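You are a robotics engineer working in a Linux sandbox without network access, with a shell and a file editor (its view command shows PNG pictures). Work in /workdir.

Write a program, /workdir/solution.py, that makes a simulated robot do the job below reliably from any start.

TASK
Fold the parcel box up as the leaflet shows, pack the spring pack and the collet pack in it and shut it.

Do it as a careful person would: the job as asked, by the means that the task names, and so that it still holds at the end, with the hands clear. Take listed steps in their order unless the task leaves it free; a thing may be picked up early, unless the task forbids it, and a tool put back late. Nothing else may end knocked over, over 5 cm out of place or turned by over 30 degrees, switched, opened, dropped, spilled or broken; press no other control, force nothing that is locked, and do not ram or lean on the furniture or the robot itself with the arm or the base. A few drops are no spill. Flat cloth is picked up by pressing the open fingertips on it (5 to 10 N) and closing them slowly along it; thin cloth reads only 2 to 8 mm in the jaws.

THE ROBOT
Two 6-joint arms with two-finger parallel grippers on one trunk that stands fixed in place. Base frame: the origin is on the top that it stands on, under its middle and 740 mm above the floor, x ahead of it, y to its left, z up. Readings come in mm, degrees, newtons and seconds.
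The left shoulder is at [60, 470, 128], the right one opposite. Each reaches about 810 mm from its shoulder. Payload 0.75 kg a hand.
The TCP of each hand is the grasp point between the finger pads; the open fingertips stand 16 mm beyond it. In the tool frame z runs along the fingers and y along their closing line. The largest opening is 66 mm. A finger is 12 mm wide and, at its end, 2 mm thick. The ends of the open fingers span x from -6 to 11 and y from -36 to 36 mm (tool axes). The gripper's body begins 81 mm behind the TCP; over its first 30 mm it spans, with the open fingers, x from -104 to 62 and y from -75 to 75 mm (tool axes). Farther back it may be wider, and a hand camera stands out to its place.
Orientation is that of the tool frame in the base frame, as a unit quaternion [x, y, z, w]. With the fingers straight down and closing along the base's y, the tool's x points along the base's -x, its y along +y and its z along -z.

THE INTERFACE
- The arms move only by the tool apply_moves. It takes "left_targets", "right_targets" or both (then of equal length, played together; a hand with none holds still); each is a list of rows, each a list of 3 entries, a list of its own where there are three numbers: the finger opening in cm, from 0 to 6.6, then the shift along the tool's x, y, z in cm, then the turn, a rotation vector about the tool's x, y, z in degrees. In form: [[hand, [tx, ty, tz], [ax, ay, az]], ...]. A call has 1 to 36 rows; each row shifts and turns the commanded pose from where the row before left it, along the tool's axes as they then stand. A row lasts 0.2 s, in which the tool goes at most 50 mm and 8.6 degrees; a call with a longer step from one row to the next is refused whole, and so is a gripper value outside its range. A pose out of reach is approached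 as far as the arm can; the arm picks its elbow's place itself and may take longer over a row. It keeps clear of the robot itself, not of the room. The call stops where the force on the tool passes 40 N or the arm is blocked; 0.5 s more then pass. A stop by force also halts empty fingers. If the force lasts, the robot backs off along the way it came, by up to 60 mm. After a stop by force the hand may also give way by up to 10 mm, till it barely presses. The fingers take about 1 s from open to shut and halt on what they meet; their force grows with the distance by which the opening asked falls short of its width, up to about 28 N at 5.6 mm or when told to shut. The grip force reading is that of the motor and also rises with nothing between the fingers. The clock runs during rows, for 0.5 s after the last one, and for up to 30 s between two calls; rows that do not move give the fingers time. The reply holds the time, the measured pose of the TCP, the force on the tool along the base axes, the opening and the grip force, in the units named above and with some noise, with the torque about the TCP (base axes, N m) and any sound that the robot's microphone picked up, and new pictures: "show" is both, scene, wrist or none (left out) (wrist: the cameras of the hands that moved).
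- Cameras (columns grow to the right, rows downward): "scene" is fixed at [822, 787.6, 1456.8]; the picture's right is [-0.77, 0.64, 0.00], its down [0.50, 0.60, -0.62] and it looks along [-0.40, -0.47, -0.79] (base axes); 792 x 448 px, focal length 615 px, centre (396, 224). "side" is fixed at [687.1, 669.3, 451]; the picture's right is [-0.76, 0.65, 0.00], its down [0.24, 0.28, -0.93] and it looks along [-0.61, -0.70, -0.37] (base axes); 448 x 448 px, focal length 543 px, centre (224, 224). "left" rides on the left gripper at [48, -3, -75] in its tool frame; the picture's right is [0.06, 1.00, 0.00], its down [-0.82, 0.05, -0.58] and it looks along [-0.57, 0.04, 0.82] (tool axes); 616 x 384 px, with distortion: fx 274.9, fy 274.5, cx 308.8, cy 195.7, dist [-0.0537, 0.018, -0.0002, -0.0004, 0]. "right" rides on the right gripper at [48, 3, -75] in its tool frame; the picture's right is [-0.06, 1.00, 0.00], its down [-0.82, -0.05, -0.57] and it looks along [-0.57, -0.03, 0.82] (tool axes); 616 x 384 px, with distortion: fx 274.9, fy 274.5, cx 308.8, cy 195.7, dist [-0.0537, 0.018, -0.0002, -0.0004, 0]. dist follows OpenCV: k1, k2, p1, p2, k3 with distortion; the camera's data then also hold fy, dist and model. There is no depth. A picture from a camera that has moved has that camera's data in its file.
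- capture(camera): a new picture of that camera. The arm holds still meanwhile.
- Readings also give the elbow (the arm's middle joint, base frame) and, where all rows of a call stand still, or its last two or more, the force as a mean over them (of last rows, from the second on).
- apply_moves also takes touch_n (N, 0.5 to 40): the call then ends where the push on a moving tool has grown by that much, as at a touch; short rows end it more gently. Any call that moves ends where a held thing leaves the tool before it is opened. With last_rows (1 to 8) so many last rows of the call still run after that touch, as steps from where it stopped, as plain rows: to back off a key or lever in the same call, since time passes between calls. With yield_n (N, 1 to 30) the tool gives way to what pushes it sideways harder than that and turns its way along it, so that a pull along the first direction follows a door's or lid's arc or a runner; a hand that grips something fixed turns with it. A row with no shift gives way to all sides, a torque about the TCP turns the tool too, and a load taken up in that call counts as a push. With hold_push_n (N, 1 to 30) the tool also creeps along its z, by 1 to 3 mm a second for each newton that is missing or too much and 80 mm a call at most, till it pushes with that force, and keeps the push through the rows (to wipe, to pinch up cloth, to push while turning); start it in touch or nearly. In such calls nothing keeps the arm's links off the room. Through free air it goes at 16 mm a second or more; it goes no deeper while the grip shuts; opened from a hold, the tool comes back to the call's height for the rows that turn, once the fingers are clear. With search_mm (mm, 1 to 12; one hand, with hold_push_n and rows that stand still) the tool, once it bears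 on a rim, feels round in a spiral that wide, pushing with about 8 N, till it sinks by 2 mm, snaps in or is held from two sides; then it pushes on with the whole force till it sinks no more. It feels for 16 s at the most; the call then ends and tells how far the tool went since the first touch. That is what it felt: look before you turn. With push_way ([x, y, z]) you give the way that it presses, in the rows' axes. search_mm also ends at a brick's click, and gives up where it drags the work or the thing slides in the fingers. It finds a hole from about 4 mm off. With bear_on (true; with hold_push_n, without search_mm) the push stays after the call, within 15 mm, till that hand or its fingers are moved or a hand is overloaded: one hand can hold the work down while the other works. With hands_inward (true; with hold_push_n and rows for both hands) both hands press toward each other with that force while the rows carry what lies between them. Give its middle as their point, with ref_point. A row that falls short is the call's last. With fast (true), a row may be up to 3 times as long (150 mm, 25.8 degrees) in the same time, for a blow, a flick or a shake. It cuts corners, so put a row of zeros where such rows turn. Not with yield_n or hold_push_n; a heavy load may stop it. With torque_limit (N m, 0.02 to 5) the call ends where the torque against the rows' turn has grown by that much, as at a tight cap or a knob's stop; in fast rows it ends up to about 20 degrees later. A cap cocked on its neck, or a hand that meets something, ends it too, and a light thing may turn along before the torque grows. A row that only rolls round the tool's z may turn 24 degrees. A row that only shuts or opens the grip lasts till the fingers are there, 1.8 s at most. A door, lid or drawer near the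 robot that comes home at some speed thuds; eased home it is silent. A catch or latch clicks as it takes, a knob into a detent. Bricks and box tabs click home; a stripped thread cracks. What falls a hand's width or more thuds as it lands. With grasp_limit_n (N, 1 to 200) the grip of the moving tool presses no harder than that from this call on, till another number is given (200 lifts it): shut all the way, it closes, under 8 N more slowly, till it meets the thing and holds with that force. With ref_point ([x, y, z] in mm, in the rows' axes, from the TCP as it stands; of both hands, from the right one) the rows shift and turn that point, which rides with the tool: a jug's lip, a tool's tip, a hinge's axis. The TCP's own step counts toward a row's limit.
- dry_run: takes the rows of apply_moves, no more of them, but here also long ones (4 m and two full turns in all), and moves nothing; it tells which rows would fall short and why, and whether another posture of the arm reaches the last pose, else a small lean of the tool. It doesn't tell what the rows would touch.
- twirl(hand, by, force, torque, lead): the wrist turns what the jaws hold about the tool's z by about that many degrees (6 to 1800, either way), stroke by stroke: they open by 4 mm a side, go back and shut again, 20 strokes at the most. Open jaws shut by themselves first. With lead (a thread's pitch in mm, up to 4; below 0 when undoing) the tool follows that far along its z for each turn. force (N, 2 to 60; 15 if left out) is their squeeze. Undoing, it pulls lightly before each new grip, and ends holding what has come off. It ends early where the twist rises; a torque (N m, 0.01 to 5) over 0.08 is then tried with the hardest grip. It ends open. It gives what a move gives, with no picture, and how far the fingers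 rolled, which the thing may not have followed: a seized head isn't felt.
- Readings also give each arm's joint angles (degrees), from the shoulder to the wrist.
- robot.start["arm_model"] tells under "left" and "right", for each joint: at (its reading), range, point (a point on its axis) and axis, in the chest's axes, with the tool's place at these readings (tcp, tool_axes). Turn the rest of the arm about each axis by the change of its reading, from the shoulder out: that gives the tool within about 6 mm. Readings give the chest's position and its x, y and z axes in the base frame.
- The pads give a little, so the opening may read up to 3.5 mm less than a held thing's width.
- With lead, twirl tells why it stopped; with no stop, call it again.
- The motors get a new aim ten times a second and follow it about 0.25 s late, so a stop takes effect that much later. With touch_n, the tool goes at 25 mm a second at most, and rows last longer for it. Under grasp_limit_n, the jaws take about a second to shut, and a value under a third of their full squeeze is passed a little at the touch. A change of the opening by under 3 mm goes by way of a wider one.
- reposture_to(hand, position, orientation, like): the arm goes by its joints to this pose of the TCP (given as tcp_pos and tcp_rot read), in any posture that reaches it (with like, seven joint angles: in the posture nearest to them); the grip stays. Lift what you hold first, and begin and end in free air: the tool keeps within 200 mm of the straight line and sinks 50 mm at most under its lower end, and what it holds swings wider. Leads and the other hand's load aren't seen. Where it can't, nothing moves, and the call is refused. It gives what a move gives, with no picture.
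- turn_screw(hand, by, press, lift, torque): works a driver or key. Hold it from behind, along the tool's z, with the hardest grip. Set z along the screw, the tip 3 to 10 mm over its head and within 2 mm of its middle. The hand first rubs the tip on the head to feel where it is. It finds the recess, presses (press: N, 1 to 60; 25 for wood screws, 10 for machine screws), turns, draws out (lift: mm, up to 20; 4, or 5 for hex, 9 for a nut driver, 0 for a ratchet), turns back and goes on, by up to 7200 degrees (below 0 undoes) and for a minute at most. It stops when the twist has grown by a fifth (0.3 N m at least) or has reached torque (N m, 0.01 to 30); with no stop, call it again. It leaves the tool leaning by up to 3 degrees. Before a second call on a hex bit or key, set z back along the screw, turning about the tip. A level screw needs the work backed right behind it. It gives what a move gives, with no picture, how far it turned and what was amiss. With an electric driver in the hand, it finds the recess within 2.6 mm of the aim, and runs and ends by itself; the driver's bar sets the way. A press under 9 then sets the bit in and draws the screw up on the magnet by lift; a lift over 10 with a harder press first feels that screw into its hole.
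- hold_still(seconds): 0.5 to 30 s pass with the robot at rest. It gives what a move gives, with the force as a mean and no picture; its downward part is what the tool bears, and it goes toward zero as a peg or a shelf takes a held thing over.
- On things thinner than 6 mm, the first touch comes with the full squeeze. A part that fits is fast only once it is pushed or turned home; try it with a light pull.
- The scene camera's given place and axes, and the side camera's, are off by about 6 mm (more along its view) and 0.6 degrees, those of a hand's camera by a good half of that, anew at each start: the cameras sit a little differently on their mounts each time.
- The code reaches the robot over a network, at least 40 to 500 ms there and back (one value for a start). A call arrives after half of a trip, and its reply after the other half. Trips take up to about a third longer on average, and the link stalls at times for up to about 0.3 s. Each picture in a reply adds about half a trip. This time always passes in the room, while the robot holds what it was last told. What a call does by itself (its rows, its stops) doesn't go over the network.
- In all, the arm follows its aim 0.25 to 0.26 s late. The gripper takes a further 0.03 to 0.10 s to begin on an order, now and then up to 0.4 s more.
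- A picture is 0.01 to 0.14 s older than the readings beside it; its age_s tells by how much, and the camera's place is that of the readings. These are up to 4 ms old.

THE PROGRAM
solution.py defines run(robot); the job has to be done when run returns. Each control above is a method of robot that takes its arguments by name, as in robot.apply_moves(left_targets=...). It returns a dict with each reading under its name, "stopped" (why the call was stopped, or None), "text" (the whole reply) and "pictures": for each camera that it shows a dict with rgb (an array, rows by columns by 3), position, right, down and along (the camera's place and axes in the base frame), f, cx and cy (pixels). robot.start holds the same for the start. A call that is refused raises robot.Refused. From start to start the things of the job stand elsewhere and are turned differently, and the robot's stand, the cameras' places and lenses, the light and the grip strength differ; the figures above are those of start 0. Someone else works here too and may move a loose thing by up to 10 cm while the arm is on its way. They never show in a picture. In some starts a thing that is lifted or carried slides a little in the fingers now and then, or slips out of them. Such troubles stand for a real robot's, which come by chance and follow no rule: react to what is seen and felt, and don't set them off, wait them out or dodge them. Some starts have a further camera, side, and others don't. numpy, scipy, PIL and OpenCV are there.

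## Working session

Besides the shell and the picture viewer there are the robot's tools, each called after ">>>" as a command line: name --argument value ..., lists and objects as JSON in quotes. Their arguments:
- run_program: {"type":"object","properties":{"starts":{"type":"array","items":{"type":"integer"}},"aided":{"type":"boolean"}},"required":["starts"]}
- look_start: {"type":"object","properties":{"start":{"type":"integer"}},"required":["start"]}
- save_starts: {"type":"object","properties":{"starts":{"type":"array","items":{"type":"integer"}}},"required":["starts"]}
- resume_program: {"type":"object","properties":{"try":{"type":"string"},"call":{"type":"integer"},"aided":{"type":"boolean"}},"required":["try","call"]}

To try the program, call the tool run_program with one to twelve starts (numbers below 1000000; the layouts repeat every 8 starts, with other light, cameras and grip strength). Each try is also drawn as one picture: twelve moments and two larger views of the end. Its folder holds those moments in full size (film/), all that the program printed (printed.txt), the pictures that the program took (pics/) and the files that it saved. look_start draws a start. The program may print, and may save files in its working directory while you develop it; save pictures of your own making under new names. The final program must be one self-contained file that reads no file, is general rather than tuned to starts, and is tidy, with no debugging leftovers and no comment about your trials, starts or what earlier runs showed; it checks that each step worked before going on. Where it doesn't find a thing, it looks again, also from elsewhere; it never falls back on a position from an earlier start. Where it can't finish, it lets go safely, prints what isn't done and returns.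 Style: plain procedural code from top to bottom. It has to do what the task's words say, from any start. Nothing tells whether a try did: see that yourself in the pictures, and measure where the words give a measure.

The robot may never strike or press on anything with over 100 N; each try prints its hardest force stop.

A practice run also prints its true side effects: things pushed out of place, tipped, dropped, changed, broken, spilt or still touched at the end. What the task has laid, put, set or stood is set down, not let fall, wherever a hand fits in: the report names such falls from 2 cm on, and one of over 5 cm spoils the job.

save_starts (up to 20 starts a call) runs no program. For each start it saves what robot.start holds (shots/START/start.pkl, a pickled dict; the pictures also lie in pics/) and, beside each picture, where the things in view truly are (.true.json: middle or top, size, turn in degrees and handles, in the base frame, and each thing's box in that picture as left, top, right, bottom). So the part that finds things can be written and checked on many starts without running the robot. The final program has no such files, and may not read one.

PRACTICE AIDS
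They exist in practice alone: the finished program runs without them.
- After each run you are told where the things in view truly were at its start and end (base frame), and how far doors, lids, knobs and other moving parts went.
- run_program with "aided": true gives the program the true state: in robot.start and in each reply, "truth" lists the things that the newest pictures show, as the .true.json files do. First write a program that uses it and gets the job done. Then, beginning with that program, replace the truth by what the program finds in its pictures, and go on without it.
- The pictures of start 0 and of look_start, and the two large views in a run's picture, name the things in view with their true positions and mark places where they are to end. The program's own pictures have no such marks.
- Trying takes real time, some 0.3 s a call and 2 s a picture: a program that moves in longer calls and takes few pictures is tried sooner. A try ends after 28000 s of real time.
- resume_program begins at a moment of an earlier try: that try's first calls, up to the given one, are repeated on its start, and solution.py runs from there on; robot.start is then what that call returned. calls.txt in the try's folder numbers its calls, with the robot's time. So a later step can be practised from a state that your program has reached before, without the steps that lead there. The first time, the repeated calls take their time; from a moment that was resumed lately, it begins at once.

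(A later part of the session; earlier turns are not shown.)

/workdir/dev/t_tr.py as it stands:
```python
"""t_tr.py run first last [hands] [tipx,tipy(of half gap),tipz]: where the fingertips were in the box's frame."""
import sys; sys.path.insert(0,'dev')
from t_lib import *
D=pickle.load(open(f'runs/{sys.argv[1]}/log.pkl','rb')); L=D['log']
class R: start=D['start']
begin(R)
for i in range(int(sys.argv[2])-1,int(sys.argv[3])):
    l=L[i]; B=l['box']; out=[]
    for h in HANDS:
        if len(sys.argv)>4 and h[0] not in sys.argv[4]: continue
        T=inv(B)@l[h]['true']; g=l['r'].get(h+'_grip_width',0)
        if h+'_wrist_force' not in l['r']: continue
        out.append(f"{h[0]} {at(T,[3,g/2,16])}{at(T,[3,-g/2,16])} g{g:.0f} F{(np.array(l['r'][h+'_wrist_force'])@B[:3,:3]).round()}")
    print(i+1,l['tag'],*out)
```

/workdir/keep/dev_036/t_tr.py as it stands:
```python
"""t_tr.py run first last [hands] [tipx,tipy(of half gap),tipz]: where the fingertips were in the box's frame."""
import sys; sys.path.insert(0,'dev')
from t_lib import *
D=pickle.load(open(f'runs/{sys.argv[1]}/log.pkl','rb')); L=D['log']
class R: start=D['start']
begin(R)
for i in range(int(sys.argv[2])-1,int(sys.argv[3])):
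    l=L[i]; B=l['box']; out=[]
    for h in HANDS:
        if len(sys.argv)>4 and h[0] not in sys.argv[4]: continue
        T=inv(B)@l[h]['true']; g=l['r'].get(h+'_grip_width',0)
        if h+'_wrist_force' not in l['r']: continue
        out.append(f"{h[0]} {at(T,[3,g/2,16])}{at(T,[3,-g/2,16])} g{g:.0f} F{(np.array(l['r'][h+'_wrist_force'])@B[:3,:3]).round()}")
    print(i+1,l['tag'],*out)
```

>>> run_program --starts '[24]' --aided true

```text
start 24: the program ran to its end; ended at 295 s after 146 calls; force stops 1, the hardest at 40 N; side effects: none; picture: runs/039_start24/film.png
truly, at the start (base frame, mm): parcel box middle [166.0, -2.0, 2.0], turned 174.0 degrees; spring pack middle [79.0, 306.0, 9.0], turned -155.0 degrees; parcel box inside top [165.0, -4.0, 3.0], turned 174.0 degrees; collet pack middle [217.0, 252.0, 9.0], turned 161.0 degrees; parcel box left side middle [283.0, -14.0, 2.0], turned to 0.0 degrees (shut 90.0, open 0.0); parcel box left front ear middle [295.0, 108.0, 2.0], turned to -0.0 degrees (shut 90.0, open 0.0); parcel box left back ear middle [271.0, -136.0, 2.0], turned to 0.0 degrees (shut 90.0, open 0.0); parcel box front wall middle [178.0, 121.0, 2.0], turned to -0.0 degrees (shut 90.0, open 0.0); parcel box wall top middle [181.0, 150.0, 2.0], turned to -0.0 degrees (shut 90.0, open 0.0); parcel box back wall middle [153.0, -125.0, 2.0], turned to -0.0 degrees (shut 90.0, open 0.0); parcel box inner wall middle [184.0, 180.0, 2.0], turned to -0.0 degrees (shut 90.0, open 0.0); parcel box right side middle [48.0, 10.0, 2.0], turned to 0.0 degrees (shut 90.0, open 0.0); parcel box left lid wing middle [249.0, -256.0, 2.0], turned to 0.0 degrees (shut 90.0, open 0.0); parcel box right front ear middle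 [60.0, 132.0, 2.0], turned to -0.0 degrees (shut 90.0, open 0.0); parcel box right back ear middle [36.0, -112.0, 2.0], turned to 0.0 degrees (shut 90.0, open 0.0); parcel box lid middle [142.0, -242.0, 2.0], turned to 0.0 degrees (shut 90.0, open 0.0)
truly, at the end (base frame, mm): parcel box middle [315.0, -22.0, 2.0], turned -174.0 degrees; spring pack middle [79.0, 306.0, 9.0], turned -155.0 degrees; parcel box inside top [315.0, -24.0, 3.0], turned -174.0 degrees; collet pack middle [217.0, 252.0, 9.0], turned 161.0 degrees; parcel box lid middle [340.0, -262.0, 2.0], turned to 0.0 degrees (shut 90.0, open 0.0); parcel box back wall middle [328.0, -144.0, 2.0], turned to -0.0 degrees (shut 90.0, open 0.0); parcel box inner wall middle [296.0, 160.0, 2.0], turned to -0.0 degrees (shut 90.0, open 0.0); parcel box wall top middle [299.0, 130.0, 2.0], turned to -0.0 degrees (shut 90.0, open 0.0); parcel box left lid wing middle [448.0, -254.0, 2.0], turned to 0.2 degrees (shut 90.0, open 0.0); parcel box front wall middle [302.0, 101.0, 2.0], turned to 0.1 degrees (shut 90.0, open 0.0); parcel box left back ear middle [445.0, -131.0, 2.0], turned to 0.5 degrees (shut 90.0, open 0.0); parcel box right lid wing middle [233.0, -277.0, 2.0], turned to 0.1 degrees (shut 90.0, open 0.0); parcel box left front ear middle [419.0, 112.0, 2.0], turned to 0.1 degrees (shut 90.0, open 0.0); parcel box lid flap middle [352.0, -375.0, 2.0], turned to 0.2 degrees (shut 90.0, open 0.0); parcel box right back ear middle [210.0, -156.0, 2.0], turned to 1.0 degrees (shut 90.0, open 0.0); parcel box right front ear middle [185.0, 88.0, 2.0], turned to 0.7 degrees (shut 90.0, open 0.0)
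truly, parts that move: parcel box left side turns from 90 (shut) to 0 (open) degrees: 0 at the start, 0 to 0.5 on the way, 0.4 at the end; parcel box left front ear turns from 90 (shut) to 0 (open) degrees: -0 at the start, -0 to 0.1 on the way, 0.1 at the end; parcel box left back ear turns from 90 (shut) to 0 (open) degrees: 0 at the start, 0 to 0.6 on the way, 0.5 at the end; parcel box front wall turns from 90 (shut) to 0 (open) degrees: -0 at the start, -0 to 0.4 on the way, 0.1 at the end; parcel box wall top turns from 90 (shut) to 0 (open) degrees: -0 at the start, -0 to -0 on the way, -0 at the end; parcel box back wall turns from 90 (shut) to 0 (open) degrees: -0 at the start, -0 to 0.2 on the way, -0 at the end; parcel box inner wall turns from 90 (shut) to 0 (open) degrees: -0 at the start, -0 to -0 on the way, -0 at the end; parcel box right side turns from 90 (shut) to 0 (open) degrees: 0 at the start, -0.1 to 0.7 on the way, 0 at the end
STOP stopped in row 4 (left hand): the force on the tool passed its limit at 40 N (the readings are from after the stop); the commanded pose is now the measured one []
ASTRAY left (np.float64(32.81357092719303), np.float64(8.583227400388282))
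ASTRAY left (np.float64(36.17728774881105), np.float64(5.374300780872488))
ASTRAY left (np.float64(14.866833190918836), np.float64(2.351481077975418))
```

```bash
cd /workdir; cut -c1-160 runs/039_start24/story.txt;  python3 dev/t_tr.py 039_start24 24 33
```

```text
calibrated 7 [164.4  -3.1] [-0.  -0.3  0.3  1.4 -1.  -0.3] [-1.  -0.1  0.   1.8  1.8  0.4]
[10] t=47 look [164.4  -3.3] err[ 0.2 -0.2  0. ] moved[-0.1 -0.  -0. ] |
[20] t=68 look [225.4 -31.6] err[ 0.  -0.3  0.2] moved[ 1.3  0.7 -1.7] |
STOP stopped in row 4 (left hand): the force on the tool passed its limit at 40 N (the readings are from after the stop); the commanded pose is now the measured
  20 8 2 stopped in row 4 (left hand): the force on the tool passed its limit at 40 N (the readings are from after the stop); the commanded pose is now the meas
 s- P20 L8 S8 D4 pre4 | tip -19.1  0.7 edge  0.0 F 12 | tip -27.3  7.1 edge  0.6 F  0 | tip -27.3  8.0 edge  0.6 F -1
 s- P20 L8 S20 D4 pre0 | tip  -9.8  0.6 edge  0.6 F 14 | tip -29.4  6.7 edge  0.6 F  0 | tip -29.5  6.9 edge  0.6 F  0
 s- P20 L0 S8 D4 pre0 | tip -22.9  0.6 edge  0.0 F  6 | tip -28.5  4.6 edge  0.0 F  0 | tip -28.6  5.4 edge  0.0 F -0
 s- P20 L-6 S8 D4 pre0 | tip  -9.3  5.8 edge -0.1 F 17 | tip -28.7  7.3 edge -0.1 F  0 | tip -28.9  7.7 edge -0.1 F  1
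 s- P20 L16 S8 D4 pre0 | tip -10.6  1.0 edge -0.1 F 15 | tip -29.5  7.9 edge -0.1 F  0 | tip -29.8  8.6 edge -0.1 F  1
 s- P20 L8 S8 D12 pre0 | tip   0.1  0.8 edge -0.1 F 22 | tip -29.8  7.0 edge -0.1 F -0 | tip -29.8  7.5 edge -0.1 F -0
 s- P20 L0 S8 D12 pre0 | tip  -0.7  0.5 edge -0.1 F 23 | tip -29.1  4.1 edge -0.1 F -0 | tip -29.2  4.6 edge -0.1 F  0
 s- P26 L8 S8 D4 pre0 | tip -20.7  0.8 edge -0.1 F 15 | tip -37.6  6.5 edge -0.1 F -0 | tip -37.7  7.0 edge -0.1 F  1
 s- P12 L8 S8 D4 pre0 | tip   5.3  0.6 edge -0.1 F 17 | tip -17.1  5.9 edge -0.1 F -1 | tip -17.2  6.9 edge -0.1 F -0
 s- P12 L0 S8 D4 pre0 | tip   2.2  0.3 edge -0.1 F 15 | tip -17.2  6.7 edge -0.1 F  1 | tip -17.4  7.2 edge -0.1 F  0
 s- P20 L8 S2 D4 pre4 | tip -14.9  0.8 edge -0.1 F 17 | tip -28.9  6.4 edge -0.1 F  0 | tip -28.9  6.8 edge -0.1 F -2
ASTRAY left (np.float64(32.81357092719303), np.float64(8.583227400388282))
[87] t=190 look [231.8 -34.1] err[-82.7   1.7  -3.3] moved[88.8  5.9  7.1] |
ASTRAY left (np.float64(36.17728774881105), np.float64(5.374300780872488))
 inner P14 L8 S2 D4 pre4 | tip -20.2 15.8 edge  0.0 F  6 | tip -18.8 28.4 edge  0.0 F -1 | tip -18.8 29.1 edge  0.0 F -0
 inner P14 L8 S8 D4 pre0 | tip -17.4 14.5 edge  0.0 F  6 | tip -19.1 27.6 edge  0.0 F -0 | tip -20.0 28.3 edge  0.0 F  1
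 inner P14 L0 S8 D4 pre0 | tip -17.9 14.2 edge  0.0 F  7 | tip -18.5 27.0 edge  0.0 F  0 | tip -18.7 27.6 edge  0.0 F -0
 inner P14 L-6 S8 D4 pre0 | tip -17.4 12.3 edge  0.0 F  7 | tip -18.6 25.4 edge  0.0 F  1 | tip -18.9 25.9 edge  0.0 F  0
 inner P14 L16 S8 D4 pre0 | tip -14.8 15.0 edge  0.0 F  6 | tip -17.5 28.3 edge  0.0 F  1 | tip -18.0 28.9 edge  0.0 F -1
 inner P14 L30 S8 D4 pre0 | tip -14.4 15.6 edge  0.0 F  6 | tip -15.3 27.6 edge  0.0 F -0 | tip -15.3 28.3 edge  0.0 F -1
 inner P22 L8 S8 D4 pre0 | tip -22.6 17.5 edge  0.2 F  5 | tip -24.3 31.6 edge  0.2 F  1 | tip -24.3 32.2 edge  0.2 F -1
 inner P22 L0 S8 D4 pre0 | tip -23.8 17.1 edge  0.2 F  7 | tip -25.7 28.5 edge  0.2 F -0 | tip -25.9 29.1 edge  0.2 F -1
 inner P14 L0 S8 D12 pre0 | tip -16.2  7.7 edge  0.2 F  7 | tip -19.8 24.6 edge  0.2 F  0 | tip -20.3 25.3 edge  0.2 F -1
 inner P14 L8 S2 D4 pre4 | tip -20.0 14.9 edge  0.2 F  5 | tip -18.6 27.2 edge  0.2 F -0 | tip -19.1 27.8 edge  0.2 F -0
ASTRAY left (np.float64(14.866833190918836), np.float64(2.351481077975418))
[145] t=294 look [312.9 -23.4] err[-0.4  1.1  0.3] moved[-0.5  3.7  0. ] |
24  l [ 23.5 -40.6   6.1][ 23.5 -40.6   6.1] g0 F[ 2. -6. 30.] r [-151.1  -71.4    9.6][-86.  -71.1  18.8] g66 F[-0. -2.  1.]
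25  l [ 23.4 -40.6   6. ][ 23.4 -40.6   6. ] g0 F[ 3. -5. 30.] r [-150.7  -70.3    0.7][-85.6 -69.8  10. ] g66 F[-3. -2. 18.]
26  l [ 23.5 -40.5   6. ][ 23.5 -40.5   6. ] g0 F[12.  2. 29.] r [-143.5  -71.3    0.6][-78.3 -70.8  10.4] g66 F[-27.   3.  13.]
27  l [ 25.6 -40.5   6.5][ 24.8 -40.5   6.5] g1 F[ 1. -1.  4.] r [-140.8  -72.3    0.9][-75.7 -71.9  10.7] g66 F[-1.  4.  1.]
28  l [ 25.3 -40.5   6.4][ 25.3 -40.5   6.4] g0 F[ 2. -2.  1.] r [-154.1  -73.    10.1][-88.9 -73.   19.3] g66 F[-0. -1. -5.]
29  l [ 25.3 -40.5   6.4][ 25.3 -40.5   6.4] g0 F[ 2. -1. -0.] r [-152.8  -71.9    0.5][-87.6 -71.7   9.4] g66 F[-3. -1. 20.]
30  l [ 26.1 -40.    6.4][ 26.  -40.    6.4] g0 F[2. 0. 1.] r [-125.1  -73.6    0.8][-60.3 -74.   12. ] g66 F[-12.  -4.  17.]
31  l [ 26.1 -40.1   6.4][ 26.  -40.1   6.4] g0 F[ 1. -0.  1.] r [-116.9  -71.8    7.1][-52.2 -72.8  19.3] g66 F[-0. -0. -5.]
32  l [ 26.  -40.1   6.4][ 25.9 -40.1   6.4] g0 F[ 0. -0.  0.] r [-116.9  -71.5    8. ][-52.2 -72.4  20.2] g66 F[ 1.  2. -4.]
33  l [ 48.7 -34.4   9.5][ 48.6 -34.4   9.5] g0 F[-1.  1. -3.] r [-153.2  -70.3   10.8][-88.  -70.3  19.8] g66 F[ 1.  3. -4.]
```

```bash
cd /workdir; ls; ls dev; wc -l dev/*.py
```

```text
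blank_avg.png
cal2.pkl
dev
keep
m.png
m2.png
pics
runs
shots
solution.py
start0
story.txt
a_core.py
b_card.py
build.sh
c_see.py
core0.py
core1.py
d_steps.py
dbg.py
design.py
e_lid.py
exp1.py
exp10.py
exp11.py
exp12.py
exp2.py
exp3.py
exp4.py
exp5.py
exp6.py
exp7.py
exp8.py
exp9.py
exp_cal.py
f_main.py
film.py
fit0.py
fit1.py
fit2.py
fit3.py
fit4.py
kin.py
margins.sh
mock.py
scan.py
sights.pkl
t_cal.py
t_lib.py
t_model.py
t_ov.py
t_prep.py
t_show.py
t_sights.py
t_tr.py
t_x.py
trace.py
truthfit.py
util.py
   310 dev/a_core.py
    36 dev/b_card.py
   247 dev/c_see.py
    99 dev/core0.py
   295 dev/core1.py
   248 dev/d_steps.py
   108 dev/dbg.py
    62 dev/design.py
   219 dev/e_lid.py
    25 dev/exp1.py
    14 dev/exp10.py
    51 dev/exp11.py
    53 dev/exp12.py
    38 dev/exp2.py
    44 dev/exp3.py
    11 dev/exp4.py
     9 dev/exp5.py
    38 dev/exp6.py
    15 dev/exp7.py
    17 dev/exp8.py
    24 dev/exp9.py
    29 dev/exp_cal.py
   117 dev/f_main.py
    21 dev/film.py
    61 dev/fit0.py
    70 dev/fit1.py
    16 dev/fit2.py
    32 dev/fit3.py
    44 dev/fit4.py
     6 dev/kin.py
    84 dev/mock.py
    26 dev/scan.py
    23 dev/t_cal.py
    27 dev/t_lib.py
    33 dev/t_model.py
    13 dev/t_ov.py
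    16 dev/t_prep.py
    13 dev/t_show.py
    17 dev/t_sights.py
    14 dev/t_tr.py
    10 dev/t_x.py
    15 dev/trace.py
    28 dev/truthfit.py
    20 dev/util.py
  2698 total
```

```bash
cd /workdir; cat dev/a_core.py
```

```text
import re

import cv2
import numpy as np
from scipy.optimize import least_squares
from scipy.spatial.transform import Rotation as Rot

HANDS = ('left', 'right')
J6 = [0, 1, 3, 4, 5, 6]
UP = np.array([0, 0, 1.0])
S = {}


class Mishap(Exception):
    """A step went wrong and has to be tried again."""


class Stuck(Exception):
    """A step keeps going wrong."""


def unit(v):
    v = np.asarray(v, float)
    return v / np.linalg.norm(v)


def rotm(v):
    return cv2.Rodrigues(np.asarray(v, float))[0]


def rotv(R):
    return Rot.from_matrix(R).as_rotvec()


def mat(p, R=None):
    T = np.eye(4)
    T[:3, 3] = p
    if R is not None:
        T[:3, :3] = R
    return T


def inv(T):
    return mat(-T[:3, :3].T @ T[:3, 3], T[:3, :3].T)


def at(T, p):
    return np.asarray(p, float) @ T[:3, :3].T + T[:3, 3]


def turned(point, turn):
    """The motion that turns about this point by this rotation vector."""
    R = rotm(turn)
    return mat(point - R @ point, R)


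def frame(z, x):
    z = unit(z)
    x = unit(np.asarray(x, float) - z * np.dot(x, z))
    return np.column_stack([x, np.cross(z, x), z])


def ortho(R):
    u, _, v = np.linalg.svd(R)
    return u @ v


def blend(A, B, s):
    return mat(A[:3, 3] + s * (B[:3, 3] - A[:3, 3]), A[:3, :3] @ rotm(s * rotv(A[:3, :3].T @ B[:3, :3])))


def gap(A, B):
    return np.linalg.norm(A[:3, 3] - B[:3, 3]), np.degrees(np.linalg.norm(rotv(A[:3, :3].T @ B[:3, :3])))


def cross(a, b):
    return np.stack([a[..., 1] * b[..., 2] - a[..., 2] * b[..., 1], a[..., 2] * b[..., 0] - a[..., 0] * b[..., 2],
                     a[..., 0] * b[..., 1] - a[..., 1] * b[..., 0]], -1)


def fk(A, q):
    R, t = np.eye(3), np.zeros(3)
    pts, axs = np.zeros((6, 3)), np.zeros((6, 3))
    for i in range(6):
        pts[i], axs[i] = R @ A['pt'][i] + t, R @ A['ax'][i]
        Q = rotm(axs[i] * (q[i] - A['at'][i]))
        R, t = Q @ R, Q @ (t - pts[i]) + pts[i]
    return mat(t, R) @ A['T'], pts, axs


def jac(T, pts, axs):
    return np.vstack([cross(axs, T[:3, 3] - pts).T, axs.T])


def ik(A, T, q):
    q = np.array(q, float)
    W = np.array([1, 1, 1, 200, 200, 200.])
    for _ in range(50):
        F, pts, axs = fk(A, q)
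        e = np.r_[T[:3, 3] - F[:3, 3], rotv(T[:3, :3] @ F[:3, :3].T)] * W
        if np.abs(e).max() < 0.02:
            break
        J = jac(F, pts, axs) * W[:, None]
        d = np.linalg.solve(J.T @ J + 10 * np.eye(6), J.T @ e)
        q = np.clip(q + d * min(1, 0.4 / np.abs(d).max()), *A['lim'].T)
    return q, np.abs(e).max()


def read_pose(r, h):
    return mat(r[h + '_tcp_pos'], Rot.from_quat(r[h + '_tcp_rot']).as_matrix())


def read_q(r, h):
    return ik({**S[h], 'lim': S[h]['lim'] + [-1, 1]}, S[h]['stand'] @ read_pose(r, h), np.radians(np.array(r[h + '_joint angles'])[J6]))[0]


def true_pose(h):
    return fk(S[h], S[h]['q'] + S[h]['off'])[0]


def goal(h):
    return fk(S[h], S[h]['goal'])[0]


def begin(robot):
    r = robot.start
    S.update(robot=robot, last=r, folds=dict.fromkeys(PANELS, 0.0))
    for h in HANDS:
        m = r['arm_model'][h]
        o = np.array([0, 0, r['chest position'][2]], float)
        S[h] = dict(at=np.radians(np.array(m['at'])[J6]), lim=np.radians(np.array(m['range'])[J6]),
                    pt=np.array(m['point'])[J6] + o, ax=np.array([unit(m['axis'][i]) for i in J6]),
                    T=mat(np.array(m['tcp']) + o, ortho(np.array(m['tool_axes']).T)),
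                    off=np.zeros(6), stand=np.eye(4), grip=66.0, servo=np.array([0.18, 0.10, 0.2, 0.42]), way=np.zeros(6))
        S[h]['cov'] = np.diag(np.r_[np.zeros(6), 0.04, 0.03, 0.2, 0.1] ** 2)
        S[h]['q'] = read_q(r, h)
        if h in r['pictures']:  # DEBUG
            S[h]['mount'] = inv(read_pose(r, h)) @ given_pose(r['pictures'][h])
        resync(h)


def lag_terms(A, q, way):
    """How far each joint rests from its aim: a fixed part, and a part linear in the servo figures (radians)."""
    _, pts, _ = fk(A, q)
    r = np.linalg.norm((pts - pts[1])[:, :2], axis=1) * np.sign((pts - pts[1])[:, :2] @ (pts[4] - pts[1])[:2])
    load = (7.2 * r[2] + 3.3 * r[3] + 2.8 * r[4] + 7.1 * r[5]) / 1000
    L = np.zeros((6, 4))
    L[1, :2] = load, -way[1] * (load + 4.5)
    L[2, 2:] = 1, -way[2]
    return np.radians(-way * [0.14, 0, 0, 0.16, 0.27, 0.15]), np.radians(L)


def lag(A, q, way):
    fixed, L = lag_terms(A, q, way)
    return fixed + L @ A['servo']


def resync(h):
    A = S[h]
    A['way'] = np.zeros(6)
    A['goal'] = A['q'] + A['off']
    A['cmd'] = fk(A, A['q'] - lag(A, A['q'], A['way']))[0]
    doubt(h)


def doubt(h):
    """Take the robot's hidden aim for this hand to be only roughly known."""
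    A, X = S[h], np.eye(6)
    X[:3, 3:] = cross(np.eye(3), -A['cmd'][:3, 3]).T
    A['cov'][:6, :], A['cov'][:, :6] = 0, 0
    A['cov'][:6, :6] = X @ np.diag(np.array([4, 4, 7, 0.012, 0.012, 0.012]) ** 2) @ X.T


def learn(h):
    """After a free move, refine the estimate of the robot's hidden aim and of the joints' friction."""
    A = S[h]
    qc, _ = ik(A, A['cmd'], A['q'])
    F, pts, axs = fk(A, qc)
    X = np.eye(6)
    X[:3, 3:] = cross(np.eye(3), F[:3, 3]).T
    fixed, L = lag_terms(A, A['q'], A['way'])
    H = np.hstack([np.linalg.pinv(jac(F, pts, axs)) @ X, L])
    y = A['q'] - qc - fixed - L @ A['servo']
    sd = np.radians([0.1, 0.2, 0.18, 0.2, 0.2, 0.25]) + np.radians([.1, .8, .3, .1, .2, .1]) * (1 - np.abs(A['way']))
    C = H @ A['cov'] @ H.T
    sd *= np.maximum(1, np.abs(y) / np.sqrt(np.diag(C) + sd ** 2) / 1.5)
    K = A['cov'] @ H.T @ np.linalg.inv(C + np.diag(sd ** 2))
    x = K @ y
    A['cov'] = A['cov'] - K @ H @ A['cov']
    A['cmd'] = mat(x[:3], rotm(x[3:6])) @ A['cmd']
    A['servo'] = A['servo'] + x[6:]


def note(r):
    S['last'] = r
    for h in HANDS:
        S[h]['q'] = read_q(r, h)
    record(r)  # DEBUG


def play(tracks, rest=1, free=(), **options):
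    """Run joint tracks {hand: [(q, grip), ...]} of equal length, with the joints' lag made up for."""
    rows, steps = {h: [] for h in tracks}, []
    for i in range(len(next(iter(tracks.values())))):
        aims = {}
        for h, track in tracks.items():
            A, (q, grip) = S[h], track[i]
            A['way'] = np.clip(A['way'] + (q - A['goal']) / np.radians(0.15), -1, 1)
            A['goal'], A['grip'] = q, grip
            aims[h] = fk(A, q - A['off'] - lag(A, q, A['way']))[0]
        n = 1 + int(max(max(d / 49, a / 8.4) for d, a in (gap(S[h]['cmd'], aims[h]) for h in tracks)))
        steps += [i] * n
        for h in tracks:
            start = S[h]['cmd']
            rows[h] += [row_to(h, blend(start, aims[h], k / n)) for k in range(1, n + 1)]
    for h in tracks:
        rows[h] += [row_to(h, S[h]['cmd'])] * rest
    for i in range(0, len(steps) + rest, 36):
        extra = options if i + 36 >= len(steps) + rest else {}
        r = S['robot'].apply_moves(**{h + '_targets': rows[h][i:i + 36] for h in tracks}, **extra)
        note(r)
        if r['stopped'] or 'out of reach' in r['text']:
            print('STOP', r['stopped'], [l for l in r['text'].split('\n') if 'out of reach' in l])  # DEBUG
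            for h in tracks:
                resync(h)
            row = re.search(r'row (\d+)', r['stopped'] or '')
            if not row or 'left the tool' not in r['stopped']:
                raise Mishap(r['stopped'] or 'a pose was out of reach')
            done = steps[min(i + int(row[1]), len(steps) - 1)] if steps else 0
            return play({h: track[done:] for h, track in tracks.items()}, rest, **options)
    for h in free:
        learn(h)


def row_to(h, aim):
    D, S[h]['cmd'] = inv(S[h]['cmd']) @ aim, aim
    return [float(S[h]['grip']) / 10, (D[:3, 3] / 10).tolist(), np.degrees(rotv(D[:3, :3])).tolist()]


def move(paths, step=25, turn=5, joints=False, **options):
    """Move through the waypoints {hand: [(pose, grip), ...]}, straight or by the joints."""
    tracks = {h: [] for h in paths}
    now = {h: (S[h]['goal'], S[h]['grip']) for h in paths}
    for i in range(max(len(p) for p in paths.values())):
        legs, n = {}, 1
        for h, path in paths.items():
            T, grip = path[min(i, len(path) - 1)]
            start = fk(S[h], now[h][0])[0]
            T = start if T is None else T
            d, a = gap(start, T)
            q = None
            if joints:
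                q = solve(h, T)
                a = max(a, np.degrees(np.abs(q - now[h][0]).max()) * 0.7)
            legs[h] = start, T, q, now[h][1] if grip is None else grip
            n = max(n, int(np.ceil(d / step)), int(np.ceil(a / turn)))
        for h, (start, T, end, grip) in legs.items():
            q0, g0 = now[h]
            q = q0
            for k in range(1, n + 1):
                if joints:
                    q = q0 + (end - q0) * k / n
                else:
                    q, miss = ik(S[h], blend(start, T, k / n), q)
                    if miss > 3:
                        raise Mishap(f'the {h} hand cannot reach its place')
                tracks[h].append((q, grip))
            now[h] = q, grip
    play(tracks, **options)


def solve(h, T):
    """Joint angles for a pose, in the elbow-up posture with the wrist bent down."""
    A = S[h]
    best = None
    wrist = at(T, [0, 0, -200])[:2] - A['pt'][1][:2]
    side = 1 if h == 'right' else -1
    for roll in (0, 1.8, -1.8):
        q, miss = ik(A, T, [side * np.arctan2(wrist[1], wrist[0]), 0.3, 1.4, 0, 1.2, roll])
        cost = miss + 5 * (q[4] < 0) + 0.1 * abs(q[3])
        if best is None or cost < best[0]:
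            best = cost, q, miss
        if cost < 0.3:
            break
    if best[2] > 3:
        raise Mishap(f'the {h} hand cannot reach its place')
    return best[1]


def plan_frame(x, y, yaw):
    """The box's own frame: a away from the mast, b toward the front wall, z up; mirrored if the front is on the right."""
    front = np.array([np.sin(yaw), -np.cos(yaw), 0])
    out = np.array([front[1], -front[0], 0]) * np.sign(front[1])
    return mat([x, y, 0], np.column_stack([out, front, [0, 0, 1]]))


def tool(p, z, x, tip=(0, 0, 16)):
    """The tool pose that puts its point tip at p, with its axes z and x; all in the box's frame."""
    B = S['box']
    R = frame(B[:3, :3] @ np.asarray(z, float), B[:3, :3] @ np.asarray(x, float))
    tip = np.array(tip, float) * [1, np.linalg.det(B[:3, :3]), 1]
    return mat(at(B, p) - R @ tip, R)


def pressed(h, T, force, tip=(0, 0, 16)):
    """The aim that makes a hand which is stopped at pose T push with this force (N, in the box's frame)."""
    q = solve(h, T)
    F, pts, axs = fk(S[h], q)
    arms = cross(axs, at(F, np.array(tip) * [1, np.linalg.det(S['box'][:3, :3]), 1]) - pts) / 1000
    return fk(S[h], q + arms @ (S['box'][:3, :3] @ np.asarray(force, float)) / [140, 260, 450, 60, 180, 20])[0]
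```

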